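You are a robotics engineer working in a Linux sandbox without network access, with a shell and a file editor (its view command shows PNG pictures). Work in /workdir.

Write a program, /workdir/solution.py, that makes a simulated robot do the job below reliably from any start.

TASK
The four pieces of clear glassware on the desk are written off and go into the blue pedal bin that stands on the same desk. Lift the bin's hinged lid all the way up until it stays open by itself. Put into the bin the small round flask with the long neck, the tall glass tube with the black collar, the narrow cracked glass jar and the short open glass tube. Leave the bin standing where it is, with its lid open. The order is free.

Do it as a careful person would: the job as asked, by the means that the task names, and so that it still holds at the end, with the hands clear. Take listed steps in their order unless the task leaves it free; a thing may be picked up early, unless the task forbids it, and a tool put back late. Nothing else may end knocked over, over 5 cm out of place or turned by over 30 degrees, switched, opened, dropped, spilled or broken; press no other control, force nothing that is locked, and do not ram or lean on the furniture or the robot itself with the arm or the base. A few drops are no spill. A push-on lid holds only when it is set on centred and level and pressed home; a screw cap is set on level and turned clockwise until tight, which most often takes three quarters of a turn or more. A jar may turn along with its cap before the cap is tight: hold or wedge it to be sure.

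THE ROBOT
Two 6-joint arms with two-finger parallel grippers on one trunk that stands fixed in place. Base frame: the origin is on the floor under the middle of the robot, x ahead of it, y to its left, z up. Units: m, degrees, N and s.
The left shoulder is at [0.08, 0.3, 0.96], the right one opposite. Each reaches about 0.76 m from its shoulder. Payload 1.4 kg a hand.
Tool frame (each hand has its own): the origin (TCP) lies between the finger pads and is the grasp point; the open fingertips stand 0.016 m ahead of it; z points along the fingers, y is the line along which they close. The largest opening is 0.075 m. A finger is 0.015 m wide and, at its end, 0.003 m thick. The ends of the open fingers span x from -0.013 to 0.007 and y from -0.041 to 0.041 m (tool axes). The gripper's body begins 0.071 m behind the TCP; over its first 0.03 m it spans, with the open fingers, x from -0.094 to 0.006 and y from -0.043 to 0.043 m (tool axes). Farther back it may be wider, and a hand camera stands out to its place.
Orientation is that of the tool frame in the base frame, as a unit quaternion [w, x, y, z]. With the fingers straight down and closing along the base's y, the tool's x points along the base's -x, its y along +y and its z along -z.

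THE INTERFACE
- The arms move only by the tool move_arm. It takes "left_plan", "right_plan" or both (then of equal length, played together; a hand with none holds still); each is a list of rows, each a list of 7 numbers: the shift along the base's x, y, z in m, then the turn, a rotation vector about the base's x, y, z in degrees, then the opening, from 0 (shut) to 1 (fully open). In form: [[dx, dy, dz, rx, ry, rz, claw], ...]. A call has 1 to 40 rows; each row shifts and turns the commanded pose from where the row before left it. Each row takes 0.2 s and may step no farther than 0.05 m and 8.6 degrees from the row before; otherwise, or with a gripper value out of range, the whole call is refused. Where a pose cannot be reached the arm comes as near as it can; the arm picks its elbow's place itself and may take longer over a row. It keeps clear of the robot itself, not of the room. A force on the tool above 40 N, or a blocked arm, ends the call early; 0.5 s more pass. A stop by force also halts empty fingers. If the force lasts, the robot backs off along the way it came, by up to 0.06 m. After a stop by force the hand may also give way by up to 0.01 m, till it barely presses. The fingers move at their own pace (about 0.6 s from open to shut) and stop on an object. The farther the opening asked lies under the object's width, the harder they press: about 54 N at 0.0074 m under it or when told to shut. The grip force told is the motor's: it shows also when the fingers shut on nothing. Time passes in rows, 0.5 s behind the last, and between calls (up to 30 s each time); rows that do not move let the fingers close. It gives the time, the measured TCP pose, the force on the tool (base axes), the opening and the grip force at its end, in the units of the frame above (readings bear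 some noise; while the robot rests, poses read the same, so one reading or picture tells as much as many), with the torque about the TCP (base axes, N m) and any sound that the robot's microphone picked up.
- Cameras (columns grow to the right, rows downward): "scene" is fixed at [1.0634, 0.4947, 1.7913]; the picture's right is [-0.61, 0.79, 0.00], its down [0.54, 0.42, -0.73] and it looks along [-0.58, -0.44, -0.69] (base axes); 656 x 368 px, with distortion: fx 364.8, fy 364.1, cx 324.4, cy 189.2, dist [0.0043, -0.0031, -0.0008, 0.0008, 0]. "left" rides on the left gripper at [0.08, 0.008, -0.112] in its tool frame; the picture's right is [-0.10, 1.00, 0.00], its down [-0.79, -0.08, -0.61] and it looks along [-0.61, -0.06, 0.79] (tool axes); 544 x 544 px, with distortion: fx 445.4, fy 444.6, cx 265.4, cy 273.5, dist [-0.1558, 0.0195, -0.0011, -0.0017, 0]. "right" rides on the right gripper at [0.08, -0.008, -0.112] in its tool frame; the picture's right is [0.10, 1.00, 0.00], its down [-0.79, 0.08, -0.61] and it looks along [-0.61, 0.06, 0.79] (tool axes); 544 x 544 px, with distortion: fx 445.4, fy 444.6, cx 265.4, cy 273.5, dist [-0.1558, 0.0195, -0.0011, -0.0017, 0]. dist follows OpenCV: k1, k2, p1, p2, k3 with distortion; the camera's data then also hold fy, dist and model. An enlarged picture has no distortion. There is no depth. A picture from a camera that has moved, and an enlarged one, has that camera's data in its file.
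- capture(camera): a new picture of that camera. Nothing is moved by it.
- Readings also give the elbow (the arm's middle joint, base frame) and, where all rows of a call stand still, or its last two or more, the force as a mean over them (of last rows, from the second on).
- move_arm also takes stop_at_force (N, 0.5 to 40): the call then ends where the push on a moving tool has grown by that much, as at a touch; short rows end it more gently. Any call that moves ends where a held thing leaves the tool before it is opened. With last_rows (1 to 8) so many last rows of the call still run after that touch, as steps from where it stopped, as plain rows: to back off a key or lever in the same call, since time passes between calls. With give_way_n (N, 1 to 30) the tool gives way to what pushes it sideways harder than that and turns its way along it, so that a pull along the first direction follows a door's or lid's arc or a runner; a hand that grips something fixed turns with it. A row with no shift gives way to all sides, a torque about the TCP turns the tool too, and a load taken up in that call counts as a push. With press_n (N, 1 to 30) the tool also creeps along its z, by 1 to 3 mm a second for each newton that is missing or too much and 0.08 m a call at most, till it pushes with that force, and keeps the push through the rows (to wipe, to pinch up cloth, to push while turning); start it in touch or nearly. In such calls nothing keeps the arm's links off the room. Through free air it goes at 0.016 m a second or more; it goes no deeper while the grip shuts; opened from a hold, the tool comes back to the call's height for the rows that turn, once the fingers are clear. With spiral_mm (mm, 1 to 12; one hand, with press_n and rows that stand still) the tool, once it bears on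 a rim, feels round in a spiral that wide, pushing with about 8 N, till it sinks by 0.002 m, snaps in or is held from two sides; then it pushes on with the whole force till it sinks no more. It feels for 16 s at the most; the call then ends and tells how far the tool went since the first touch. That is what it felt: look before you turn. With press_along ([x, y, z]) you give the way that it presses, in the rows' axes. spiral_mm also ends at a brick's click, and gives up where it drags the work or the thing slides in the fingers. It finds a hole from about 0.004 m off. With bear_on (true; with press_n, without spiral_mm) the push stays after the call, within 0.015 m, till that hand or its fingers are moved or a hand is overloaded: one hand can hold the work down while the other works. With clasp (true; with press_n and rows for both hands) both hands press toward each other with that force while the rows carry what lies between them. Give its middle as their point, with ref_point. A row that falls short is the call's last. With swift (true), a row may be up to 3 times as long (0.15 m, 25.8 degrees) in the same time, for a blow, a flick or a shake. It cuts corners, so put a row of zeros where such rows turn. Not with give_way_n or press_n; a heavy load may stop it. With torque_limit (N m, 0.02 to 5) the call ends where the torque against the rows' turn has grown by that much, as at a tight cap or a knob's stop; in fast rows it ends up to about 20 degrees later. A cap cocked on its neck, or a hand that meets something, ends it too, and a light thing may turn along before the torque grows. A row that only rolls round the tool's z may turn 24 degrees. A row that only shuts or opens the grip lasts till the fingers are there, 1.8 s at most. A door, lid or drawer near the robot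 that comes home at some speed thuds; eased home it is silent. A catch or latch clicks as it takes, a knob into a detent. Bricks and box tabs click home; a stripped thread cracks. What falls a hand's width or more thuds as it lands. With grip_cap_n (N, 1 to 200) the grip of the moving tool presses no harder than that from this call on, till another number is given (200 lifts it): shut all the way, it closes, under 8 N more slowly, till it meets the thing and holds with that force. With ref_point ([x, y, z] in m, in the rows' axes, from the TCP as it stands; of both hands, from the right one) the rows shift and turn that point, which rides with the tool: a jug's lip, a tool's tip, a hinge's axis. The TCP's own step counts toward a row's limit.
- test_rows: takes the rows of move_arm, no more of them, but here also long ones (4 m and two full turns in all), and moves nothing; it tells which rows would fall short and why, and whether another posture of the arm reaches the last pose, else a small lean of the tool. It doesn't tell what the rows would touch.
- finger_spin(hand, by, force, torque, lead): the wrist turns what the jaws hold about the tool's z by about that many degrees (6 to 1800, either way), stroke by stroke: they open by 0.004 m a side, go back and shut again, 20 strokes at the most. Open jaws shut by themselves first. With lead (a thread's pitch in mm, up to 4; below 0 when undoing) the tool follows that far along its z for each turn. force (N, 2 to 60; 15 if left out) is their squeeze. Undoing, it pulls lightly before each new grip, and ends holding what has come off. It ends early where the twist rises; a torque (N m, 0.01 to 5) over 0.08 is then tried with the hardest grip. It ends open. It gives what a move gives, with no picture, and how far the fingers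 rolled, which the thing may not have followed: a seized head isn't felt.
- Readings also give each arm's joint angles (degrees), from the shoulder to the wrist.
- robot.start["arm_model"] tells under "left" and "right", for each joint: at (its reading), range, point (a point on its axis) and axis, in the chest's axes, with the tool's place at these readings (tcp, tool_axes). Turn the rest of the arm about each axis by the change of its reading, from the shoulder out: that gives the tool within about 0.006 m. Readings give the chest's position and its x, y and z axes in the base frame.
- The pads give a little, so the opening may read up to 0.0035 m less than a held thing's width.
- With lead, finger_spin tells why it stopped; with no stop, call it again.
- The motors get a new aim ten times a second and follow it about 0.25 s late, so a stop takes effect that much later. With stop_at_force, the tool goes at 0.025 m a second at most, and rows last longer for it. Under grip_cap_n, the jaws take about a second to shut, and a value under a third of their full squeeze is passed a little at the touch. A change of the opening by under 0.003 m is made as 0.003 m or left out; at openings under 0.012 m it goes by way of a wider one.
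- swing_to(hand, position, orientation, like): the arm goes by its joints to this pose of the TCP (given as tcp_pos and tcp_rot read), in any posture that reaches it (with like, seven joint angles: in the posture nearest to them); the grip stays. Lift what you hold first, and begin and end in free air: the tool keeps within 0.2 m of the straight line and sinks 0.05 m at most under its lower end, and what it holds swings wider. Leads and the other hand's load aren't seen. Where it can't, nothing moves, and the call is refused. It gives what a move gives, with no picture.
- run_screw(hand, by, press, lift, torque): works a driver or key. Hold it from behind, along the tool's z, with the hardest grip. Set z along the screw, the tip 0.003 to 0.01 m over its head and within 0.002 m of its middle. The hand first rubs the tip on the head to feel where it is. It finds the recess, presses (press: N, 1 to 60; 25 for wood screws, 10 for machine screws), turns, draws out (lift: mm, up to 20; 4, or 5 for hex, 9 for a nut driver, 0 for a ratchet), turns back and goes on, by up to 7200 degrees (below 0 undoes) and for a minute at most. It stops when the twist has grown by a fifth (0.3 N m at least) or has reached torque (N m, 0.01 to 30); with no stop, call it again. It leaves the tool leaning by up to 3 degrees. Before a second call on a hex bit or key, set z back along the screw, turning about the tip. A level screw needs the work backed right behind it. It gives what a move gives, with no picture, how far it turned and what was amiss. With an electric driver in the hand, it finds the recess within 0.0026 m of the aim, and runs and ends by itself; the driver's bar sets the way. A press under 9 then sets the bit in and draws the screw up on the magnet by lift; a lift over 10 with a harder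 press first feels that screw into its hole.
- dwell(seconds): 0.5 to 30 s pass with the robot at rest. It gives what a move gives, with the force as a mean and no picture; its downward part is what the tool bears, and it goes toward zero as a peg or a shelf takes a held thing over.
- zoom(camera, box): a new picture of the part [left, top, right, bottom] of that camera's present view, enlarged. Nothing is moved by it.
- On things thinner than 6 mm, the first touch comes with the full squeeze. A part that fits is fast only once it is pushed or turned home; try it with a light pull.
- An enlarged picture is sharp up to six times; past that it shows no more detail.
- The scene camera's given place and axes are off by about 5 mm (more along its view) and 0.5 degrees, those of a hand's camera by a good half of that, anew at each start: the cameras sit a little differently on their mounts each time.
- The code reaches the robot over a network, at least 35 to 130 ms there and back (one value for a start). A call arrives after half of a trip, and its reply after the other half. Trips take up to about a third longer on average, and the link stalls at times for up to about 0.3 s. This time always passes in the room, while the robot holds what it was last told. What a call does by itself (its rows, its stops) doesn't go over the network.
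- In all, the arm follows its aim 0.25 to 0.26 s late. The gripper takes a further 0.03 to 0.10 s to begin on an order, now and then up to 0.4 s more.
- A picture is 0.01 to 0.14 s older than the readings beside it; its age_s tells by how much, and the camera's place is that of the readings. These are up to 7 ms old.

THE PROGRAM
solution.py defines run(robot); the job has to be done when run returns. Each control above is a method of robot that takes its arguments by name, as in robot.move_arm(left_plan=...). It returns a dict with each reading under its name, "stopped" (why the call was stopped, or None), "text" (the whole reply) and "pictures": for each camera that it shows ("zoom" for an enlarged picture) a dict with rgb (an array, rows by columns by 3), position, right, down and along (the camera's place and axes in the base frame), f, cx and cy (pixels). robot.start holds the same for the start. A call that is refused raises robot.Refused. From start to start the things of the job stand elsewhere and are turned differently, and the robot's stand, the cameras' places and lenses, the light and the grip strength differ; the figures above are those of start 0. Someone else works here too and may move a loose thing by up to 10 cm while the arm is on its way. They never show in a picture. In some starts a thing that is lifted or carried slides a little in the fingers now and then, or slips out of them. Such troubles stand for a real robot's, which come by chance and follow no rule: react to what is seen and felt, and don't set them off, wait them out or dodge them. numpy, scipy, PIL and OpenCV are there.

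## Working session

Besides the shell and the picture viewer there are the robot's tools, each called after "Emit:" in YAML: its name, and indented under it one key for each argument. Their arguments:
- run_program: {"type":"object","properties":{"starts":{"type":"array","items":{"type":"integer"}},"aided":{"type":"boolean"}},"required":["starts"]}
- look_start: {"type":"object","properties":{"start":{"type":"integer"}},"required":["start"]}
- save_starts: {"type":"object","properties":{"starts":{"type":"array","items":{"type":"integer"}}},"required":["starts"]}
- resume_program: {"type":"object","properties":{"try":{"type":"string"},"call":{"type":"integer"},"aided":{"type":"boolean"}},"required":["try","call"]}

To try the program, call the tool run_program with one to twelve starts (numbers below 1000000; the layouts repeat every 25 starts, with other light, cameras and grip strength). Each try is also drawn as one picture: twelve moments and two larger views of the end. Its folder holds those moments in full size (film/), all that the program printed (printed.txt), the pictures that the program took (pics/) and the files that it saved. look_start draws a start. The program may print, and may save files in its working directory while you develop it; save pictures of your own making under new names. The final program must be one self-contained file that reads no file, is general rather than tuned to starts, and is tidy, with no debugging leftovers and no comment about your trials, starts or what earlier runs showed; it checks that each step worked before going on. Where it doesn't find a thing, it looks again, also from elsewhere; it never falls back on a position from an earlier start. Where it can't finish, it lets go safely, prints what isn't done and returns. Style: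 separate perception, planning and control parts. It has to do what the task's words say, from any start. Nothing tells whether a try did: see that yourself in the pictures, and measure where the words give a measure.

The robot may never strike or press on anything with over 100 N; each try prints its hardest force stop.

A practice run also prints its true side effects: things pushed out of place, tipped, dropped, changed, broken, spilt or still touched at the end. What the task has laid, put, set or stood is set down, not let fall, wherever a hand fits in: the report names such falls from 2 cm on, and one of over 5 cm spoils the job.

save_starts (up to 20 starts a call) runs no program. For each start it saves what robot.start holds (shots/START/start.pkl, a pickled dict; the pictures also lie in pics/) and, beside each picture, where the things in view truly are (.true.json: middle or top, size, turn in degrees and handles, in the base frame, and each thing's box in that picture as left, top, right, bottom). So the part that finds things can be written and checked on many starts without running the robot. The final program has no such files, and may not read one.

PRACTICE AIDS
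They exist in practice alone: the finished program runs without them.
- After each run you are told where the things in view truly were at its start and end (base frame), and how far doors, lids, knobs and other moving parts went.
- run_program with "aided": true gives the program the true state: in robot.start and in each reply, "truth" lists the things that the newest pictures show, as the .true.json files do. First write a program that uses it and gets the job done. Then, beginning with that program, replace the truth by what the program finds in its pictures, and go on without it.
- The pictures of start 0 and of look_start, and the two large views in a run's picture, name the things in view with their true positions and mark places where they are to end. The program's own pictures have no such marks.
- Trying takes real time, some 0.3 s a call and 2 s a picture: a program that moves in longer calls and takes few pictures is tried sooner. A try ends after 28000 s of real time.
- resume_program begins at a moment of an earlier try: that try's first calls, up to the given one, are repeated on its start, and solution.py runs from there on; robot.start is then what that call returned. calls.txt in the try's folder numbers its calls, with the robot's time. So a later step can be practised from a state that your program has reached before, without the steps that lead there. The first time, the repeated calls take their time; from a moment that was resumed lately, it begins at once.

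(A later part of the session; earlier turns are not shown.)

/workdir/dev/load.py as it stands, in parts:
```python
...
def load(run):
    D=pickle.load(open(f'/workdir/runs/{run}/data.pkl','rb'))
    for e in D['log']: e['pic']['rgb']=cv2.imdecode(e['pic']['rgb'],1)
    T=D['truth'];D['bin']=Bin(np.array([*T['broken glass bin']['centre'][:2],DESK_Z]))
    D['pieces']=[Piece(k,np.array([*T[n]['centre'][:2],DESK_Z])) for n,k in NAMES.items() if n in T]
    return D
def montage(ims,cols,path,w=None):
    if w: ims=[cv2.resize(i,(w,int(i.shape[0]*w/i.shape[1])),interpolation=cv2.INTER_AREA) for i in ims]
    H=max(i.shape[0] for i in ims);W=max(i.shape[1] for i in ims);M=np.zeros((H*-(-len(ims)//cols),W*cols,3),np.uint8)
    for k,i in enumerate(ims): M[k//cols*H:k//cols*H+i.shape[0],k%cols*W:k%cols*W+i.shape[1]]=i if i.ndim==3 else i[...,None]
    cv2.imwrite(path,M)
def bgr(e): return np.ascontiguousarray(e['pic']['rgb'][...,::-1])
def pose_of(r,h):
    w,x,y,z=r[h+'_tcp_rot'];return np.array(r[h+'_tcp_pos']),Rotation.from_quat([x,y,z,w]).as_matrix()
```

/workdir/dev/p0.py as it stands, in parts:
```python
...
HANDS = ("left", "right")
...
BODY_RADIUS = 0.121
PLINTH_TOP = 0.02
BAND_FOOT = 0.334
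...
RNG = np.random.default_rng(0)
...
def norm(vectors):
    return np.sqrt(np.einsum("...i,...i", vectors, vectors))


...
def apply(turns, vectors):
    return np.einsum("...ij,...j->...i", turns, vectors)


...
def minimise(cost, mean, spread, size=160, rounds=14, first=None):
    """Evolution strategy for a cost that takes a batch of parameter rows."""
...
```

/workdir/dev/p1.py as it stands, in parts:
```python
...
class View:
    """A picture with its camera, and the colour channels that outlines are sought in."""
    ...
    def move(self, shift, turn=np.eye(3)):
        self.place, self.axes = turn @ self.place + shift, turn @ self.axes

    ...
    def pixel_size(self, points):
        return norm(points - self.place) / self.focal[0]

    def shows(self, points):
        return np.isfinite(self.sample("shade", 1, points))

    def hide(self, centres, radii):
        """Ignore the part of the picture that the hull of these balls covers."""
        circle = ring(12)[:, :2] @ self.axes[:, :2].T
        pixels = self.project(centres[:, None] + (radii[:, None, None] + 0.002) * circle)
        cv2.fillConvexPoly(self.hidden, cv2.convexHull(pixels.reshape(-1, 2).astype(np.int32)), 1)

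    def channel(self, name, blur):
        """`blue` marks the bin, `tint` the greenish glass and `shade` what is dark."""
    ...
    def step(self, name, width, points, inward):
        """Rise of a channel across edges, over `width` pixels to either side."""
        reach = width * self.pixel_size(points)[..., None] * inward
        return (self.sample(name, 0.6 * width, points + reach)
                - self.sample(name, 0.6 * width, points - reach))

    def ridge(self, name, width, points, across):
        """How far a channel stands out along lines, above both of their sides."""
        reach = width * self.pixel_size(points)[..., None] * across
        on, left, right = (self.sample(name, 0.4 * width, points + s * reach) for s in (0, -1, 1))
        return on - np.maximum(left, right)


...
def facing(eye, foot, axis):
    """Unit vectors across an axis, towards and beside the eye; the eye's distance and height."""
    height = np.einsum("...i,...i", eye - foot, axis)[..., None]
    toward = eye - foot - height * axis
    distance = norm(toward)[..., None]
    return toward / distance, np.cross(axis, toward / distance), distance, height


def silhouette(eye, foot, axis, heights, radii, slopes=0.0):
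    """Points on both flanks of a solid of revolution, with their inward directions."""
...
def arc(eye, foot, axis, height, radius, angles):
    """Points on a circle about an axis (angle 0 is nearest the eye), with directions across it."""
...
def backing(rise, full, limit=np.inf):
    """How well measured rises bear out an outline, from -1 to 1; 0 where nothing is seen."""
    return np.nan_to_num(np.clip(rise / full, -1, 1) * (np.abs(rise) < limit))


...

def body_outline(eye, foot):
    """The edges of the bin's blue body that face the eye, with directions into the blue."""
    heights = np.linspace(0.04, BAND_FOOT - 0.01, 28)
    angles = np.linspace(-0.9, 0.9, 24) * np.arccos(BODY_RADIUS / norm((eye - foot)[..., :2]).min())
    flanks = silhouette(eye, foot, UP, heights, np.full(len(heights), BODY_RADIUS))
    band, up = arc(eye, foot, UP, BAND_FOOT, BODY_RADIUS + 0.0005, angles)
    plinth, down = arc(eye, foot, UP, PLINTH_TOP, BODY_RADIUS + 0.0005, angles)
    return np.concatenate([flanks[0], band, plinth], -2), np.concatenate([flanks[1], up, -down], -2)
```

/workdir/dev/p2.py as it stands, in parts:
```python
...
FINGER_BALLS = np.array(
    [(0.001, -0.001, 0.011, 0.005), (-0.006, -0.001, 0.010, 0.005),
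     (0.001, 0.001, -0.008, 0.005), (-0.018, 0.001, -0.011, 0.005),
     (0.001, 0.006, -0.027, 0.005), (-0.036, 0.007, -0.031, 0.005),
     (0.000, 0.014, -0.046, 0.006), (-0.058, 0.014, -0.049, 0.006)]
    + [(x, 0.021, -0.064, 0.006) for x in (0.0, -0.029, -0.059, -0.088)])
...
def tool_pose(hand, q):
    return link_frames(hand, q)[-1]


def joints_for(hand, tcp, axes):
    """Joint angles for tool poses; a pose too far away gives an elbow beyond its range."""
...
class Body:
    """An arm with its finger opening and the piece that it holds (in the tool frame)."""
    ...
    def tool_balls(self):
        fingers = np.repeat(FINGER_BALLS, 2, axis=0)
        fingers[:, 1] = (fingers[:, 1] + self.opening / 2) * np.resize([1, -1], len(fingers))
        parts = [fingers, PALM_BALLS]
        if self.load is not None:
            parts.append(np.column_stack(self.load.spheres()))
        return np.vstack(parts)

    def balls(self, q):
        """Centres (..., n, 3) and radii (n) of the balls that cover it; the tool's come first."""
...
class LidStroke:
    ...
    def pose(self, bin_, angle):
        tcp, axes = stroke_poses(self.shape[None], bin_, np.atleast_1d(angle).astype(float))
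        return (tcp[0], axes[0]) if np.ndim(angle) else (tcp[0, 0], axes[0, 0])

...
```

```bash
cd /workdir; cat dev/load.py; echo ------; cat dev/cal.py; echo ------; cat dev/cal2.py; echo -----; cat dev/cal3.py; echo -----; cat dev/tg.py; echo ----; cat dev/tp.py; echo ----; cat dev/collect.py; ls runs
```

```text
import pickle,glob,sys,time,json
exec(open('/workdir/dev/p0.py').read()+open('/workdir/dev/p1.py').read()+open('/workdir/dev/p2.py').read())
np.set_printoptions(precision=3,suppress=True,linewidth=170)
NAMES={'volumetric flask':FLASK,'viscometer tube':TALL_TUBE,'cracked jar':JAR,'corrosion tube':SHORT_TUBE}
def load(run):
    D=pickle.load(open(f'/workdir/runs/{run}/data.pkl','rb'))
    for e in D['log']: e['pic']['rgb']=cv2.imdecode(e['pic']['rgb'],1)
    T=D['truth'];D['bin']=Bin(np.array([*T['broken glass bin']['centre'][:2],DESK_Z]))
    D['pieces']=[Piece(k,np.array([*T[n]['centre'][:2],DESK_Z])) for n,k in NAMES.items() if n in T]
    return D
def montage(ims,cols,path,w=None):
    if w: ims=[cv2.resize(i,(w,int(i.shape[0]*w/i.shape[1])),interpolation=cv2.INTER_AREA) for i in ims]
    H=max(i.shape[0] for i in ims);W=max(i.shape[1] for i in ims);M=np.zeros((H*-(-len(ims)//cols),W*cols,3),np.uint8)
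    for k,i in enumerate(ims): M[k//cols*H:k//cols*H+i.shape[0],k%cols*W:k%cols*W+i.shape[1]]=i if i.ndim==3 else i[...,None]
    cv2.imwrite(path,M)
def bgr(e): return np.ascontiguousarray(e['pic']['rgb'][...,::-1])
def pose_of(r,h):
    w,x,y,z=r[h+'_tcp_rot'];return np.array(r[h+'_tcp_pos']),Rotation.from_quat([x,y,z,w]).as_matrix()
------
exec(open('/workdir/dev/load.py').read())
def contour(b,eye,dims):
    R,zl,zb,zu,Rb=dims
    l=b.to_local(eye);d=np.hypot(l[0],l[1]);a0=np.arctan2(l[1],l[0]);half=np.arccos(R/d)
    P=[];I=[];K=[]
    z=np.linspace(0.03,0.32,30)
    for s in(-1,1):
        a=a0+s*half;e=np.array([np.cos(a),np.sin(a),0]);P.append(R*e+z[:,None]*UP);I.append(np.tile(-e,(30,1)));K+=[0]*30
    a=a0+np.linspace(-.9,.9,30)*half;e=stack(np.cos(a),np.sin(a),0)
    for k,(zz,sg) in enumerate(((zl,-1),(zb,1),(zu,1))):
        r=Rb if (l[2]>zz)==(sg<0) else R
        P.append(r*e+zz*UP);I.append(np.tile(sg*UP,(30,1)));K+=[k+1]*30
    return b.to_base(np.vstack(P)),np.vstack(I),np.array(K)
def campose(v,tcp,x):
    T=Rotation.from_rotvec(x[...,:3],degrees=True).as_matrix();return tcp+x[...,3:6]+apply(T,v.place-tcp),T@v.axes
def normals(v,P,I,place,axes):
    a=v.pixels((P-place)@axes);t=np.cross(I,UP);t=np.where(norm(t)[:,None]>.1,UP,np.cross(UP,P-P[60:].mean(0)*0-BF))
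    t=unit(v.pixels((P+1e-3*unit(t)-place)@axes)-a);n=stack(-t[:,1],t[:,0]);i=v.pixels((P+1e-3*I-place)@axes)-a
    return a,n*np.sign((n*i).sum(1))[:,None]
DIMS=[0.125,0.333,0.02,0.347,0.127]
def fit(e,b):
    global BF;BF=b.foot
    v=View(e['pic']);tcp,Rt=pose_of(e['reading'],e['cam']);B=v.blueness();B[215:]=np.where(np.abs(np.arange(544)-275)<100,B[215:],np.nan);B[400:]=np.nan
    P,I,K=contour(b,v.place,DIMS);a,n=normals(v,P,I,v.place,v.axes);x=np.zeros(6);sig=np.array([3.5]*3+[.005]*3)
    for w,sp in((9,1),(3,.3)):
        Bb=cv2.GaussianBlur(np.nan_to_num(B),(0,0),w*.6);Bb[np.isnan(B)]=np.nan
        def cost(X):
            pl,ax=campose(v,tcp,X);u=v.pixels((P-pl[:,None])@ax)
            return -np.nan_to_num(np.clip(sample(Bb,u+w*n)-sample(Bb,u-w*n),-.1,.25))[:,K<3].sum(1)*10+((X/sig)**2).sum(1)
        x,_=minimise(cost,x,sig*sp,first=600)
    for it in range(4):
        pl,ax=campose(v,tcp,x);P,I,K=contour(b,pl,DIMS);a,n=normals(v,P,I,pl,ax);s=np.arange(-6,6.1,.25)
        pr=sample(cv2.GaussianBlur(B,(0,0),.8),a[:,None]+s[:,None]*n[:,None]);st=pr[:,8:]-pr[:,:-8];st2=np.nan_to_num(st);k=st2.argmax(1)
        ok=(st2.max(1)>0.06)&~np.isnan(st).any(1)&(k>0)&(k<st.shape[1]-1);m=a+s[k+4][:,None]*n
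        from scipy.optimize import least_squares
        def res(X):
            pl,ax=campose(v,tcp,X);return np.concatenate([((v.pixels((P-pl)@ax)-m)*n).sum(1)[ok&(K<2)]/.5,X/sig])
        r=least_squares(res,x,loss='soft_l1',x_scale=sig);x=r.x
    pl,ax=campose(v,tcp,x);d=((v.pixels((P-pl)@ax)-m)*n).sum(1);ok&=np.abs(d)<np.where(K<2,1.5,5)
    return dict(v=v,tcp=tcp,R=Rt,x=x,P=P,m=m,n=n,ok=ok,K=K,d=d,hand=e['cam'],q=joints_for(e['cam'],tcp,Rt),b=b)
if __name__=='__main__':
    F={};ims=[]
    for s in(0,1,2,4,5,6):
        D=load(f'015_start{s}');F[s]=[]
        for e in D['log']:
            if e['tag']=='bin':
                f=fit(e,D['bin']);F[s].append(f)
                if s==0:
                    print(f['hand'][0],f['q'].round(),'rot',f['x'][:3].round(1),'tool',(f['R'].T@f['x'][:3]).round(1),(f['x'][3:]*1000).round(),[int((f['ok']&(f['K']==k)).sum()) for k in range(4)],'%.2f'%np.sqrt(np.mean(f['d'][f['ok']&(f['K']<2)]**2)),[round(float(np.median(f['d'][f['ok']&(f['K']==k)])),1) for k in(2,3) if (f['ok']&(f['K']==k)).any()])
                    im=bgr(e)
                    for p,o in zip(f['m'],f['ok']): cv2.circle(im,tuple(p.astype(int).tolist()),2,(0,255,0) if o else (0,0,255),-1)
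                    ims.append(im[:330])
                f['v'].rgb=None
    montage(ims,4,'tmp/m.png',400);pickle.dump({s:[{**f,'v':f['v'].__dict__,'b':f['b'].foot} for f in F[s]] for s in F},open('tmp/F.pkl','wb'))
------
exec(open('/workdir/dev/load.py').read())
from scipy.optimize import least_squares
F=pickle.load(open('tmp/F.pkl','rb'))
G={}
for s in F:
    for f in F[s]:
        v=View.__new__(View);v.__dict__=f['v'];f['v']=v
        if np.abs(f['x'][3:]).max()<0.035 and np.abs(f['x'][:3]).max()<9: G.setdefault((s,f['hand']),[]).append(f)
def pts(f,dims,eye):
    R,zl,Rb,zb=dims;P=f['P']-f['b'];K=f['K'];e=unit(P*[1,1,0]);hi=eye[2]-.73>zl
    r=np.where(K==0,R,np.where(K==1,Rb if hi else R,Rb));z=np.where(K==1,zl,np.where(K==2,zb,P[:,2]))
    return f['b']+r[:,None]*e+z[:,None]*UP
rv=lambda x:Rotation.from_rotvec(x,degrees=True).as_matrix()
def cam(f,x,model):
    v=f['v'];mp=f['R'].T@(v.place-f['tcp'])+x[9:12];ma=f['R'].T@v.axes@rv(x[6:9])
    if model=='joint': t,R=tool_pose(f['hand'],f['q']+x[:6])
    if model=='tool': t,R=f['tcp']+x[3:6]/400,f['R']@rv(x[:3])
    if model=='tool2': t,R=f['tcp']+f['R']@x[3:6]/400,f['R']@rv(x[:3])
    if model=='base': t,R=f['tcp']+x[3:6]/400,rv(x[:3])@f['R']
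    return t+R@mp,R@ma
SIG=np.array([3]*6+[.3]*3+[.003]*3)
def res1(fs,x,dims,model):
    out=[]
    for f in fs:
        pl,ax=cam(f,x,model);k=f['ok']&(f['K']<2);out.append(((f['v'].pixels((pts(f,dims,pl)-pl)@ax)-f['m'])*f['n']).sum(1)[k])
    return np.concatenate(out+[x/SIG*3])
if __name__=='__main__':
  for model in('joint','tool','tool2','base'):
    dims=np.array([.121,.333,.123,.02]);X={k:np.zeros(12) for k in G}
    r=least_squares(lambda p:np.concatenate([res1(G[k],p[3+12*i:15+12*i],[*p[:3],.02],model) for i,k in enumerate(G)]),np.concatenate([dims[:3],np.zeros(12*len(G))]),x_scale=np.concatenate([[.002]*3,np.tile(SIG,len(G))]),max_nfev=6)
    print(model,'dims',r.x[:3].round(4),'rms',np.sqrt(np.mean(r.fun**2)).round(2))
    for i,k in enumerate(G):
        x=r.x[3+12*i:15+12*i]
        if model in('joint','tool'): print('  ',k,len(G[k]),x[:6].round(1),x[6:9].round(1),(x[9:]*1000).round(1),np.sqrt(np.mean(res1(G[k],x,[*r.x[:3],.02],model)[:-12]**2)).round(2))
-----
exec(open('/workdir/dev/cal2.py').read().split("if __name__")[0])
def torque(h,q):
    def pot(q):
        s,e,w,t=link_frames(h,q);return 9.8*(1.3*(s[0]+e[0])[2]/2+1.0*(e[0]+w[0])[2]/2+0.45*(w[0]+0.05*w[1][:,2])[2]+0.9*(t[0]+t[1]@[-0.04,0,-0.12])[2])
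    return -np.array([(pot(q+.01*e)-pot(q))/np.radians(.01) for e in np.eye(6)])
for k in G:
    for f in G[k]: f['q0']=f['q'].copy();f['tau']=torque(f['hand'],f['q'])
def run(name,extra,n,sig):
    R=[];E=[]
    for k in G:
        def res(p):
            for f in G[k]: f['q']=f['q0']+extra(f,p[12:])
            return np.concatenate([res1(G[k],p[:12],[.121,.334,.1215,.02],'joint'),3*p[12:]/sig])
        r=least_squares(res,np.zeros(12+n),x_scale=np.concatenate([SIG,np.ones(n)*sig]),max_nfev=8);R.append(np.sqrt(np.mean(r.fun[:-12-n]**2)));E.append(r.x)
    E=np.array(E);print(name,np.round(R,2),'\n   mean',E.mean(0),'\n   std',E.std(0))
run('const',lambda f,p:0,0,1)
run('flex',lambda f,p:np.r_[0,p,0]*f['tau'],4,np.array([.2,.3,1,1]))
run('gain',lambda f,p:p*(f['q0']-[0,10,90,30,0,0])/50,6,1.5)
run('back',lambda f,p:np.r_[0,p,0]*np.tanh(f['tau']/.1),4,1.)
run('flex+gain',lambda f,p:np.r_[0,p[:4],0]*f['tau']+p[4:]*(f['q0']-[0,10,90,30,0,0])/50,10,np.array([.2,.3,1,1]+[1.5]*6))
-----
exec(open('/workdir/dev/load.py').read())
def draw(im,v,p,S=1,col=(0,0,255)):
    h=np.linspace(0,p.kind.length,24);sl=(p.kind.radius(h+.002)-p.kind.radius(h-.002))/.004
    P=[silhouette(v.place,p.foot,p.axis,h,p.kind.radius(h),sl)[0]]+[arc(v.place,p.foot,p.axis,*r,np.linspace(0,6.28,17))[0] for r in p.kind.rims]
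    for u in v.project(np.vstack(P)): cv2.circle(im,tuple(((u+.5)*S-.5).round().astype(int).tolist()),1,col,-1)
if __name__=='__main__':
  ims=[]
  for s in(0,1,2,4,5,6):
    D=load(f'015_start{s}')
    for e in D['log']:
        if e['tag']=='near':
            v=View(e['pic']);p=[p for p in D['pieces'] if p.kind.name==e['kind']][0];t=time.time()
            f,sc=fit_piece(v,p,(.012,.012,.01),2.5)
            print(s,p.kind.name[:6],'%.2f'%sc,((f.middle-p.middle)*1000).round(),np.degrees(f.axis[:2]).round(1),'%.2fs'%(time.time()-t))
            if s in(1,5):
                im=cv2.resize(bgr(e),None,fx=2.5,fy=2.5,interpolation=cv2.INTER_CUBIC);draw(im,v,f,2.5);c=int(v.project(f.middle)[0]*2.5);ims.append(im[:720,c-150:c+150])
  montage(ims,4,'tmp/m.png')
----
import sys,json,time
exec(open('/workdir/dev/p0.py').read()+open('/workdir/dev/p2.py').read())
np.set_printoptions(precision=3,suppress=True,linewidth=170)
NAMES={'volumetric flask':FLASK,'viscometer tube':TALL_TUBE,'cracked jar':JAR,'corrosion tube':SHORT_TUBE}
def layout(s):
    t=json.load(open(f'/workdir/shots/{s}/pics/000_scene.true.json'))['things']
    b=[x for x in t if x['name']=='broken glass bin'][0]
    return Bin(np.array([*b['centre'][:2],DESK_Z])),tuple(Piece(NAMES[x['name']],np.array([*x['centre'][:2],DESK_Z])) for x in t if x['name'] in NAMES)
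def other(h): return 'left' if h=='right' else 'right'
def ypr(R):
    z=R[:,2];return np.round([np.degrees(np.arctan2(z[1],z[0])),np.degrees(-np.arcsin(z[2]))])
if __name__=='__main__':
  print(tool_pose('left',PARKED))
  for s in map(int,sys.argv[1:]):
    b,ps=layout(s);print('==',s,b.foot[:2])
    for h in HANDS:
        w=World(b,ps,arm_rods(other(h),PARKED));t=time.time();l=plan_lid_stroke(w,h)
        print('  lid',h,l and (round(l.cost,1),l.shape.round(2).tolist()))
    for p in ps:
        for h in HANDS:
            w=World(replace(b,lid=94),ps,arm_rods(other(h),PARKED));t=time.time();g=plan_grasp(w,h,p)
            if g is None: continue
            t1=time.time();body=Body(h,0.035,held(p,g.tcp(p),g.axes));d=plan_delivery(w.without(p.kind),body)
            print('  ',p.kind.name[:9],p.foot[:2],h,'g%.1f'%g.cost,ypr(g.axes),d and ('d%.1f'%d.cost,'%.3f'%d.clearance,tool_pose(h,d.way_in[-1])[0],ypr(tool_pose(h,d.way_in[-1])[1])),'%.1f %.1f'%(t1-t,time.time()-t1))
----
LOG=[]
def shot(robot,tag,cam,box=None,**kw):
    r=robot.capture(camera=cam) if box is None else robot.zoom(camera=cam,box=box)
    p=dict(r['pictures'][cam if box is None else 'zoom']);p['rgb']=cv2.imencode('.png',np.array(p['rgb']))[1]
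    LOG.append(dict(tag=tag,cam=cam,pic=p,truth={t['name']:t for t in r.get('truth',[])},read={k:v for k,v in r.items() if k not in('pictures','truth')},**kw))
def run(robot):
    j=Job(robot);j.eyes.save=lambda:0;rng=np.random.default_rng(int(robot.start['pictures']['scene']['f']*1000))
    try:
        j.unfold();shot(robot,'scene','scene');j.bin=j.eyes.find_bin(None);b=j.bin;j.pieces={k:j.eyes._piece(k) for k in KINDS}
        c=robot.start['pictures']['scene']
        P=np.array([(x,b.foot[1]+y,z) for x in(0.45,0.78) for y in(-0.45,0.45) for z in(0.73,0.9)])-c['position']
        u=c['cx']+c['f']*(P@c['right'])/(P@c['along']);v=c['cy']+c['f']*(P@c['down'])/(P@c['along'])
        u0,u1,v0,v1=max(u.min(),0),min(u.max(),656),max(v.min(),0),min(v.max(),368)
        for a in np.linspace(u0,u1-218,int(np.ceil((u1-u0)/214))):
            for d in np.linspace(v0,v1-122,int(np.ceil((v1-v0)/118))):
                shot(robot,'tile','scene',[int(max(a,0)),int(max(d,0)),int(max(a,0))+218,int(max(d,0))+122])
        for h in HANDS:
            arm=j.arms[h];w=j.world(h);side=1 if h=='left' else -1
            def look(tag,*a,**kw):
                try: arm.travel(w,plan_view(w,arm.body,*a))
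                except Failed as e: print(tag,e);return
                shot(robot,tag,h,aim=arm.aim,reading={k:v for k,v in arm.reading.items() if k not in('pictures','truth')},**kw)
            for i in range(8):
                t=b.foot+rng.uniform(0.24,0.34)*UP
                look('bin',t,rng.uniform(0.3,0.45),bearing(h,t)+rng.uniform(-35,35),rng.uniform(0,40),rng.uniform(-100,100) if i>1 else 0)
            t=b.foot+[0,side*0.27,0.06];look('survey',t,0.48,bearing(h,t),35)
            for p in w.pieces:
                if (p.foot[1]-b.foot[1])*side>0:
                    look('near',p.middle,0.32,bearing(h,p.foot),25,kind=p.kind.name)
            j.park(h)
    finally:
        pickle.dump(dict(log=LOG,truth=j.eyes.t,model=robot.start['arm_model']),open('data.pkl','wb'))
002_start1
004_start3
005_start3
006_start3
007_start3
008_start3
009_start3
010_start3
011_start3
012_start3
013_start3
014_start3
015_start0
015_start1
015_start2
015_start4
015_start5
015_start6
```

```bash
cd /workdir; ls runs/014_start3 runs/014_start3/pics | head -70 | tr '\n' ' '; cat > dev/t.py <<'E'
exec(open('/workdir/dev/load.py').read())
D=load('015_start1')
ims=[bgr(e)[:400] for e in D['log'] if e['tag']=='bin'][:8]
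montage(ims,4,'tmp/m.png',400)
E
python3 dev/t.py
```

```text
runs/014_start3: calls.txt film film.png log.pkl pics printed.txt solution.py  runs/014_start3/pics: 043_scene.json 043_scene.png 044_scene.json 044_scene.png 048_left.json 048_left.png 053_left.json 053_left.png 054_scene.json 054_scene.png 056_scene.json 056_scene.png 059_scene.json 059_scene.png 060_left.json 060_left.png 062_scene.json 062_scene.png 063_left.json 063_left.png 065_scene.json 065_scene.png 066_left.json 066_left.png 068_scene.json 068_scene.png 069_left.json 069_left.png 071_scene.json 071_scene.png 072_left.json 072_left.png 074_scene.json 074_scene.png 077_scene.json 077_scene.png 078_left.json 078_left.png 083_left.json 083_left.png 089_left.json 089_left.png 090_scene.json 090_scene.png 092_scene.json 092_scene.png 096_scene.json 096_scene.png 097_left.json 097_left.png 099_scene.json 099_scene.png 100_left.json 100_left.png 102_scene.json 102_scene.png 103_left.json 103_left.png 105_scene.json 105_scene.png 
```

View /workdir/tmp/m.png

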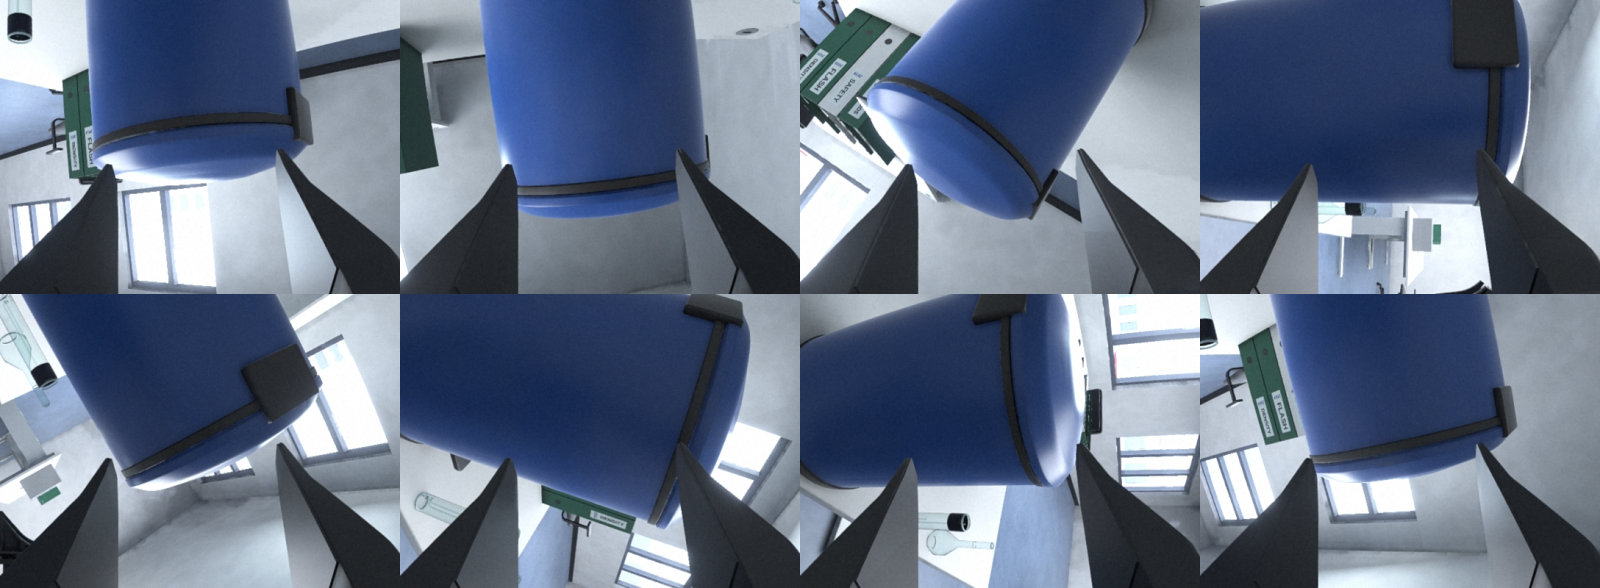

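```bash
cd /workdir; ls runs/010_start3/pics | grep png | tr '\n' ' '; cat > dev/t.py <<'E'
exec(open('/workdir/dev/load.py').read())
fs=sorted(glob.glob('runs/010_start3/pics/*_left.png')+glob.glob('runs/010_start3/pics/*_right.png'))
fs=[f for f in fs if int(f.split('/')[-1][:3])>=28][:18]
ims=[]
for f in fs:
    im=cv2.imread(f)[:400];cv2.putText(im,f.split('/')[-1],(5,390),0,0.8,(0,0,255),2);ims.append(im)
montage(ims,6,'tmp/m.png',270)
E
python3 dev/t.py
```

```text
000_left.png 000_right.png 000_scene.png 003_scene.png 004_zoom.png 005_zoom.png 006_zoom.png 007_zoom.png 011_right.png 014_right.png 016_right.png 018_right.png 021_scene.png 023_scene.png 025_scene.png 027_scene.png 029_scene.png 031_scene.png 033_scene.png 035_right.png 038_scene.png 042_right.png 045_right.png 047_right.png 051_right.png 055_right.png 058_right.png 060_right.png 064_scene.png 065_zoom.png 066_zoom.png 067_zoom.png 068_zoom.png 071_left.png 075_left.png 077_left.png 079_left.png 082_left.png 085_left.png 088_left.png 090_left.png 094_scene.png 097_right.png 100_right.png 102_right.png 105_right.png 109_right.png 111_right.png 114_right.png 117_scene.png 120_left.png 123_left.png 125_left.png 128_left.png 132_left.png 134_left.png 137_left.png 
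```

View /workdir/tmp/m.png

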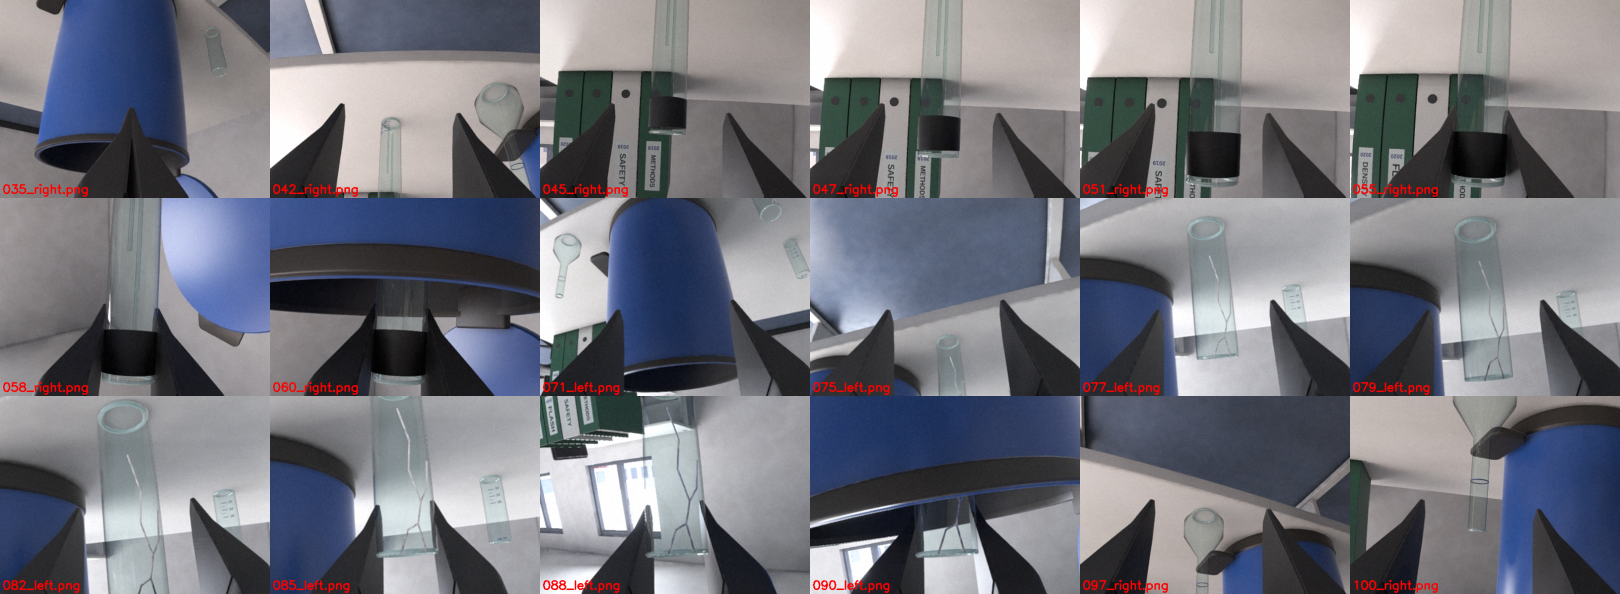

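```bash
cd /workdir; python3 - <<'E'
s=open('dev/p1.py').read()
s=s[:s.index('def body_outline')]
s=s.replace('''    def ridge(self, name,''','''    def nearest_step(self, name, least, points, inward):
        """Where a channel rises most near these edge points; NaN where it rises by under `least`."""
        offsets = np.linspace(-6, 6, 49)[:, None] * self.pixel_size(points)
        line = points + offsets[..., None] * inward
        rise = self.step(name, 1.2, line, inward)
        peak = np.nan_to_num(rise).argmax(0)
        sound = (rise.max(0) > least) & (peak > 0) & (peak < len(line) - 1)
        return np.where(sound[:, None], line[peak, np.arange(len(points))], np.nan)

    def ridge(self, name,''')
s+='''def body_outline(eye, foot, axis):
    """The edges of the bin's blue body (flanks, band, plinth), with directions into the blue."""
    heights = np.linspace(0.04, BAND_FOOT - 0.01, 20)
    angles = np.linspace(-0.85, 0.85, 20) * np.arccos(BODY_RADIUS / facing(eye, foot, axis)[2].min())
    flanks = silhouette(eye, foot, axis, heights, np.full(len(heights), BODY_RADIUS))
    band, down = arc(eye, foot, axis, BAND_FOOT, BODY_RADIUS + 0.0005, angles)
    plinth, under = arc(eye, foot, axis, PLINTH_TOP, BODY_RADIUS + 0.0005, angles)
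    return np.concatenate([flanks[0], band, plinth], -2), np.concatenate([flanks[1], down, -under], -2)


def body_score(view, foot, axis, width):
    """Agreement of the picture with the bin's body: blue flanks, and dark rings at both ends."""
    points, inward = body_outline(view.place, foot, axis)
    edges = backing(view.step("blue", width, points, inward), 0.15)
    edges[..., 40:] *= view.step("shade", width, points[..., 40:, :], inward[..., 40:, :]) < 0.4
    return edges.mean(-1)


def reading_error(hand, q, offsets):
    """Shift and turn that take the tool's pose as read at `q` to its true pose."""
    (read, read_axes), (tcp, axes) = tool_pose(hand, q), tool_pose(hand, q + offsets)
    turn = axes @ read_axes.T
    return tcp - turn @ read, turn


class Calibration:
    """Kalman filter for the offsets of both arms' joint readings and for the bin's foot."""
    JOINT_DOUBT = (0.7, 0.6, 0.8, 2.0, 1.5, 3.0)
    FOOT = np.arange(12, 15)

    def __init__(self, foot):
        self.mean = np.concatenate([np.zeros(12), foot])
        self.covariance = np.diag(np.square(2 * self.JOINT_DOUBT + (0.012, 0.012, 0.002)))

    @staticmethod
    def joints_of(hand):
        return 6 * HANDS.index(hand) + np.arange(6)

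    @property
    def foot(self):
        return self.mean[self.FOOT]

    def offsets(self, hand):
        return self.mean[self.joints_of(hand)]

    def move_bin(self, shift, doubt):
        self.mean[self.FOOT] += shift
        self.covariance[self.FOOT[:2], self.FOOT[:2]] += doubt ** 2

    def observe(self, view, hand, q):
        """Take in a hand camera's uncorrected view of the bin; False if it does not show it."""
        used = np.concatenate([self.joints_of(hand), self.FOOT])
        prior, doubt = self.mean[used], self.covariance[np.ix_(used, used)]

        def bin_as_read(states):
            shift, turn = reading_error(hand, q, states[..., :6])
            back = np.swapaxes(turn, -1, -2)
            return apply(back, states[..., 6:] - shift), back[..., 2]

        root = np.linalg.cholesky(doubt + np.diag(np.square([0.3] * 6 + [0.003] * 3)))
        best, spread = np.zeros(9), 1.0
        for width in (7.0, 3.0):
            best, _ = minimise(lambda z: 0.006 * np.square(z).sum(1)
                               - body_score(view, *bin_as_read(prior + z @ root.T), width),
                               best, np.full(9, spread), size=90, rounds=12, first=600)
            spread = 0.25
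        state, nudges = prior + root @ best, np.diag(0.01 * np.sqrt(np.diag(doubt)))
        for _ in range(3):
            points, inward = body_outline(view.place, *bin_as_read(np.vstack([state, state + nudges])))
            edges = view.nearest_step("blue", 0.05, points[0], inward[0])
            misses = np.einsum("...i,...i", edges - points, inward) / view.pixel_size(points)
            found = np.abs(misses[0]) < 4
            slopes = ((misses[0] - misses[1:]) / np.diag(nudges)[:, None]).T[found]
            noise = np.diag(9 + 9 * misses[0, found] ** 2)
            gain = self.covariance[:, used] @ slopes.T @ np.linalg.inv(slopes @ doubt @ slopes.T + noise)
            mean = self.mean + gain @ (misses[0, found] + slopes @ (state - prior))
            state = mean[used]
        self.dbg = found.sum(), (np.abs(misses[0]) < 1.5).sum(), view.shows(points[0]).sum(), misses[0]
        close = np.abs(misses[0]) < 2
        if close.sum() < max(15, 0.5 * view.shows(points[0]).sum()):
            return False
        self.mean, self.covariance = mean, self.covariance - gain @ slopes @ self.covariance[used]
        return True
'''
open('dev/p1.py','w').write(s)
E
cat >> dev/load.py <<'E'
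def hand_view(e,opening=None):
    v=View(e['pic']);h=e['cam'];tcp,R=pose_of(e['reading'],h);balls=Body(h,e['reading'][h+'_opening']).tool_balls()[:2*len(FINGER_BALLS)]
    for k in(0,1): v.hide(tcp+balls[k::2,:3]@R.T,balls[k::2,3])
    return v,joints_for(h,tcp,R)
E
cat > dev/t.py <<'E'
exec(open('/workdir/dev/load.py').read())
C={}
for s in(0,1,2,4,5,6):
    D=load(f'015_start{s}');c=Calibration(D['bin'].foot+RNG.normal(0,.008,3)*[1,1,0]);out=[];t=time.time()
    for e in D['log']:
        if e['tag']=='bin':
            v,q=hand_view(e);h=e['cam'];a=tool_pose(h,q+c.offsets(h))[0]-c.foot;ok=c.observe(v,h,q);b=tool_pose(h,q+c.offsets(h))[0]-c.foot
            out.append('%s%d/%d/%d:%.0f'%('' if ok else 'X',*c.dbg[:3],norm(a-b)*1000))
    print(s,' '.join(out),'%.1fs'%(time.time()-t));print('   ',c.mean[:12].round(1),((c.foot-D['bin'].foot)*1000).round(1),np.sqrt(np.diag(c.covariance))[6:]);C[s]=c.mean
pickle.dump(C,open('tmp/C.pkl','wb'))
E
python3 dev/t.py
```

```text
0 40/40/41:3 40/40/43:0 40/23/42:2 48/43/50:1 38/16/42:0 37/22/39:0 33/32/45:3 34/17/37:0 43/43/45:6 37/15/39:2 29/29/30:5 X34/9/41:0 32/17/36:4 30/30/32:2 32/25/34:0 X43/2/44:0 3.2s
    [ 0.6  0.2  0.3 -0.8 -0.1 -0.1  0.9  0.1  0.2 -1.9  0.   0.2] [ 5.   8.1 -1.1] [0.191 0.206 0.245 0.292 0.169 0.237 0.001 0.002 0.001]
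1 34/34/41:11 34/34/37:4 46/46/52:0 19/14/31:4 X24/9/38:0 X29/14/38:0 X17/4/57:0 32/26/41:0 35/32/40:7 42/31/44:2 41/27/43:1 45/29/46:1 40/25/42:1 X13/2/36:0 32/32/33:1 31/31/43:1 2.6s
    [-0.1 -0.1  1.1 -0.1 -0.5  1.3  0.3  0.1  0.5 -0.8  0.7 -2. ] [-2.5 -0.8 -1.3] [0.128 0.181 0.265 0.22  0.097 0.197 0.001 0.001 0.001]
2 34/34/40:15 24/23/35:4 40/28/52:2 X27/11/52:0 X23/15/42:0 X15/5/62:0 X36/22/49:0 X22/15/42:0 29/29/33:6 38/38/40:2 36/24/41:2 X39/23/59:0 31/24/34:1 39/38/40:1 X41/16/44:0 42/31/48:1 2.1s
    [ 0.4  0.1  1.   0.9  0.3  1.9 -0.1 -0.3  0.7 -0.5  0.6 -2.1] [-3.8 -4.   1.3] [0.333 0.212 0.313 0.238 0.109 0.242 0.001 0.003 0.001]
4 34/34/36:9 32/30/33:1 36/32/37:1 40/27/42:0 28/28/37:2 26/26/30:0 33/33/36:0 32/21/35:0 32/32/34:5 28/23/31:4 37/35/41:1 25/15/33:3 X31/14/35:0 X46/24/63:0 48/48/50:1 49/48/58:0 2.5s
    [ 0.1 -0.1  0.6  0.2 -0.4 -1.2  0.4 -0.   0.3  0.3  0.6 -4. ] [-3.8  1.2  0.6] [0.222 0.235 0.25  0.265 0.313 0.263 0.001 0.001 0.001]
5 37/35/41:20 43/43/50:2 23/23/38:4 66/58/69:2 39/36/55:1 39/14/40:1 39/20/45:0 27/18/38:0 27/23/30:4 35/35/35:2 36/36/40:6 41/23/43:7 38/33/41:0 38/21/42:0 36/34/36:0 33/19/33:0 2.1s
    [ 1.2 -0.   0.8  1.2 -0.4 -0.7  2.1  0.1  0.  -1.9  1.8 -4.4] [-1.6 10.1  0.5] [0.113 0.2   0.2   0.205 0.106 0.213 0.001 0.001 0.001]
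6 35/35/36:26 30/30/42:2 50/46/55:2 35/30/41:1 X21/3/36:0 28/20/39:1 X19/16/35:0 22/22/29:1 22/18/34:11 22/20/33:4 X15/6/27:0 X25/9/41:0 30/18/37:8 34/26/36:2 X19/17/37:0 X31/13/46:0 2.1s
    [ 1.5  0.2  1.3  2.7  0.1 -1.2  2.6  0.5 -0.7 -1.8 -0.8 -4.9] [-11.3  13.   -0.8] [0.26  0.328 0.524 0.563 0.363 0.495 0.002 0.004 0.001]
```

```bash
cd /workdir; cat > dev/t.py <<'E'
exec(open('/workdir/dev/load.py').read())
ims=[];M=[]
for s in range(40):
    S=pickle.load(open(f'shots/{s}/start.pkl','rb'))
    for h in HANDS:
        v=View(S['pictures'][h]);tcp,R=pose_of(S,h);M.append([*(R.T@(v.place-tcp)*1000),*Rotation.from_matrix(R.T@v.axes).as_rotvec(degrees=True),*v.focal,*v.centre,S[h+'_opening']*1000])
        if s<3: ims.append(cv2.resize(S['pictures'][h]['rgb'][170:,:,::-1],None,fx=1,fy=1))
M=np.array(M);print(M[0::2].mean(0),M[0::2].std(0),M[1::2].mean(0),M[1::2].std(0),sep='\n')
montage(ims,3,'tmp/m.png')
E
python3 dev/t.py
```

```text
[  80.045    7.945 -111.631  -28.448  -31.371   91.787  445.4    444.6    265.4    273.5     74.99 ]
[0.245 0.258 0.17  0.075 0.092 0.068 0.    0.    0.    0.    0.044]
[  80.259   -8.172 -111.803  -30.58   -27.708   81.087  445.4    444.6    265.4    273.5     74.99 ]
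[1.007 0.765 0.202 0.088 0.093 0.066 0.    0.    0.    0.    0.044]
```

View /workdir/tmp/m.png

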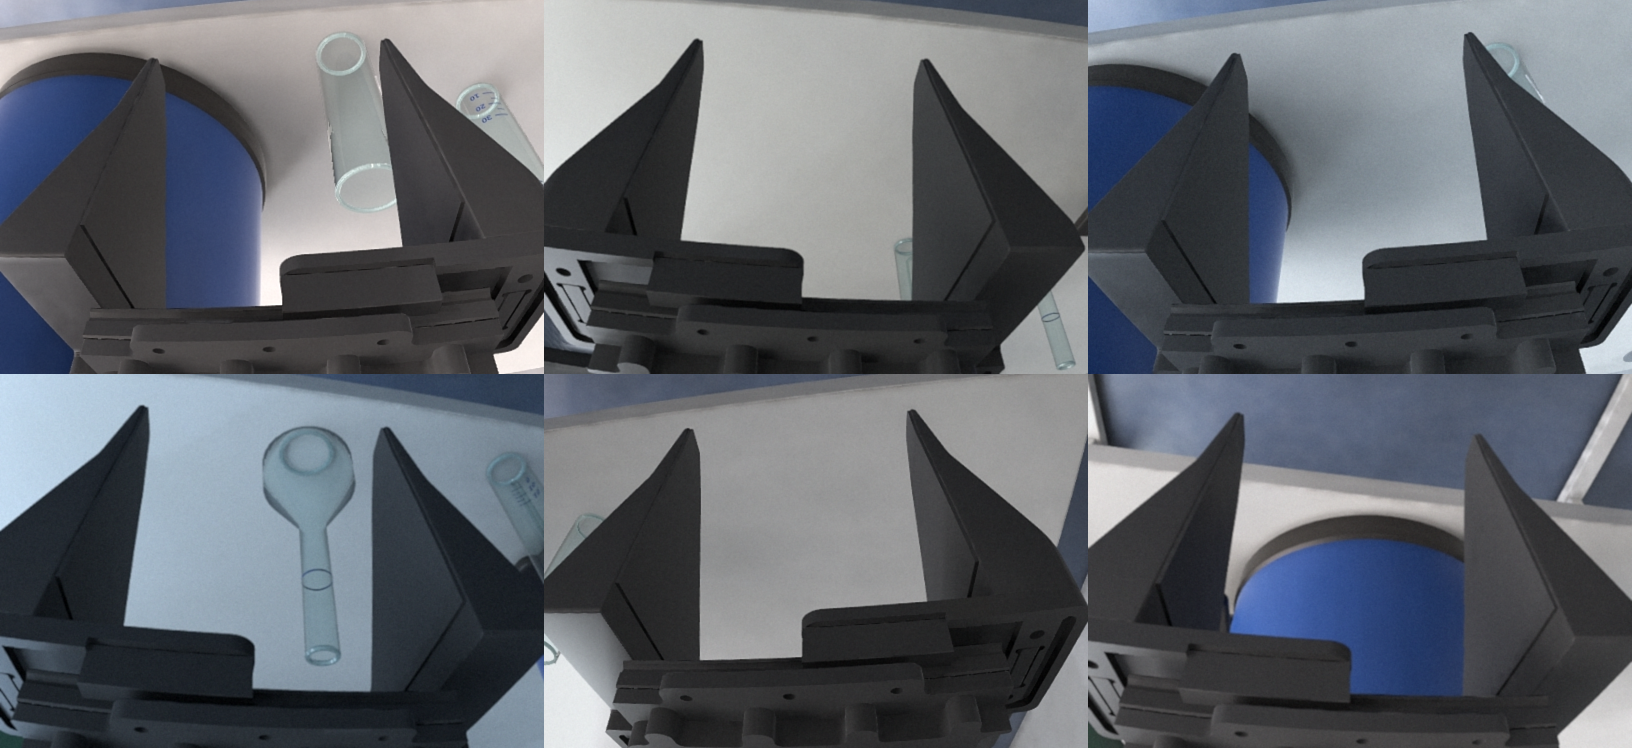

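```bash
cd /workdir; cat > dev/fing.py <<'E'
exec(open('/workdir/dev/load.py').read())
def rays(v,uv):
    K=np.array([[v.focal[0],0,v.centre[0]],[0,v.focal[1],v.centre[1]],[0,0,1]]);x=cv2.undistortPoints(np.array(uv,float).reshape(-1,1,2),K,np.array(v.distortion,float))[:,0]
    return np.c_[x,np.ones(len(x))]@v.axes.T
V={h:[] for h in HANDS}
for s in range(40):
    S=pickle.load(open(f'shots/{s}/start.pkl','rb'))
    for h in HANDS:
        v=View(S['pictures'][h]);tcp,R=pose_of(S,h);v.move(-R.T@tcp,R.T);V[h].append(v)
for h in HANDS:
    P=np.array([v.place for v in V[h]]);print(h,np.median(P,0)*1000,np.where(norm(P-np.median(P,0))>0.001)[0])
if __name__=='__main__':
  for h in HANDS:
    ms=[]
    for v in V[h]:
        g=v.rgb.mean(2);b=v.channel('blue',1);ms.append((g<0.55*np.percentile(g[:400],80))&(b<0.07))
    m=np.mean(ms,0);v=V[h][0];m=(m>0.55).astype(np.uint8);cv2.imwrite(f'tmp/{h}.png',m*255)
    for side,(a,b) in enumerate(((0,272),(272,544))):
        top=[r for r in range(180,400) if m[r,a:b].any()][0]
        for r in [top,top+4,top+10,top+20,top+40,top+60,top+80,top+110,top+140,top+170]:
            c=np.where(m[r,a:b])[0]+a;inner,outer=(c.max()+.5,c.min()-.5) if side==0 else (c.min()-.5,c.max()+.5)
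            d=rays(v,[(inner,r),(outer,r)]);sg=-1 if side==0 else 1
            pi=v.place+d[0]*(sg*.0375-v.place[1])/d[0,1];po=v.place+d[1]*(.005-v.place[0])/d[1,0]
            if side==(h=='left'): print(h,side,r,inner,outer,(pi*1000).round(1),(po*1000).round(1))
E
python3 dev/fing.py
```

```text
left [  80.053    7.928 -111.643] []
right [  80.664   -8.244 -111.798] [ 0  2  5  8  9 11 12 14 16 19 20 21 26 29 31 33 35 37 38 39]
left 1 209 379.5 380.5 [ 7.3 37.5 12.6] [ 5.  38.8 16.5]
left 1 213 377.5 386.5 [ 4.4 37.5 15.1] [ 5.  40.2 13.7]
left 1 219 376.5 393.5 [ 1.5 37.5 16.1] [ 5.  41.5  9.6]
left 1 229 376.5 401.5 [-1.9 37.5 15.2] [ 5.  42.6  3.5]
left 1 249 377.5 417.5 [-8.  37.5 12. ] [ 5.  44.6 -7.7]
left 1 269 379.5 439.5 [-12.9  37.5   7.3] [  5.   48.  -17.7]
left 1 289 381.5 464.5 [-17.7  37.5   2.4] [  5.   51.9 -26.7]
left 1 319 386.5 500.5 [-22.4  37.5  -7.3] [  5.   56.8 -38.6]
left 1 349 390.5 534.5 [-27.8  37.5 -15.7] [  5.   60.8 -48.9]
left 1 379 394.5 543.5 [-32.8  37.5 -23.9] [  5.   59.  -57.3]
right 0 212 146.5 145.5 [ 12.8 -37.5   1.1] [  5.  -41.1  14.1]
right 0 216 149.5 138.5 [  9.5 -37.5   4.4] [  5.  -42.8  11.3]
right 0 222 149.5 132.5 [  7.7 -37.5   4. ] [  5.  -43.8   7.5]
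right 0 232 150.5 125.5 [  3.8 -37.5   4.4] [  5.  -44.5   1.5]
right 0 252 149.5 109.5 [ -1.7 -37.5   1.4] [  5.  -46.4  -9.3]
right 0 272 147.5 87.5 [ -6.2 -37.5  -3. ] [  5.  -49.7 -19.1]
right 0 292 144.5 62.5 [ -9.7 -37.5  -8.5] [  5.  -53.4 -27.9]
right 0 322 140.5 26.5 [-15.  -37.5 -16.2] [  5.  -58.2 -39.5]
right 0 352 136.5 -0.5 [-20.1 -37.5 -23.7] [  5.  -60.5 -49.4]
right 0 382 131.5 -0.5 [-23.7 -37.5 -32. ] [  5.  -56.9 -57.4]
```

```bash
cd /workdir; cat > dev/t.py <<'E'
exec(open('/workdir/dev/load.py').read())
for s in(0,2):
    D=load(f'015_start{s}')
    for h in HANDS:
        M=[]
        for e in D['log']:
            if e['cam']==h:
                v=View(e['pic']);tcp,R=pose_of(e['reading'],h);M.append([*(R.T@(v.place-tcp)*1000),*Rotation.from_matrix(R.T@v.axes).as_rotvec(degrees=True)])
        print(s,h,np.mean(M,0),np.std(M,0))
for s in range(8):
    S=pickle.load(open(f'shots/{s}/start.pkl','rb'));h='right';v=View(S['pictures'][h]);tcp,R=pose_of(S,h);print(S['right_tcp_pos'],S['right_tcp_rot'],v.place,R.T@(v.place-tcp)*1000,S['left_tcp_pos'])
E
python3 dev/t.py
```

```text
0 left [  80.119    7.952 -111.746  -28.3    -31.388   91.727] [0.108 0.227 0.137 0.083 0.084 0.048]
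0 right [  80.198   -8.482 -112.037  -30.476  -27.711   81.12 ] [0.618 0.435 0.393 0.076 0.12  0.054]
2 left [  79.925    7.865 -111.472  -28.44   -31.314   91.796] [0.206 0.236 0.12  0.088 0.053 0.037]
2 right [  80.527   -7.029 -112.061  -30.577  -27.674   81.158] [0.65  0.411 0.423 0.085 0.057 0.042]
[0.396, -0.2999, 0.8845] [-0.002, -0.003, 1.0, -0.003] [ 0.317 -0.309  0.996] [  80.001   -9.191 -111.326] [0.3968, 0.2973, 0.8845]
[0.3974, -0.2996, 0.8844] [0.001, -0.004, 1.0, -0.003] [ 0.316 -0.308  0.996] [  81.342   -8.22  -111.914] [0.3984, 0.3005, 0.8857]
[0.3063, -0.2999, 0.8842] [0.002, -0.004, 1.0, -0.003] [ 0.226 -0.307  0.996] [  80.108   -6.928 -111.88 ] [0.3982, 0.2972, 0.8849]
[0.3965, -0.2989, 0.884] [-0.001, -0.004, 1.0, -0.001] [ 0.316 -0.308  0.996] [  81.297   -8.875 -112.12 ] [0.3986, 0.2976, 0.8849]
[0.3974, -0.2991, 0.8844] [0.001, -0.004, 1.0, 0.0] [ 0.316 -0.309  0.996] [  81.05    -8.851 -111.862] [0.3974, 0.2971, 0.8855]
[0.3963, -0.2986, 0.8843] [-0.002, -0.005, 1.0, -0.001] [ 0.318 -0.308  0.996] [  79.243   -9.334 -111.565] [0.3976, 0.2989, 0.8851]
[0.394, -0.3001, 0.8844] [-0.006, -0.005, 1.0, -0.005] [ 0.315 -0.309  0.997] [  80.136   -9.029 -111.758] [0.3988, 0.2971, 0.8851]
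[0.3981, -0.3005, 0.8843] [0.003, -0.001, 1.0, 0.004] [ 0.316 -0.31   0.996] [  81.147   -8.642 -112.162] [0.3969, 0.2981, 0.8858]
```

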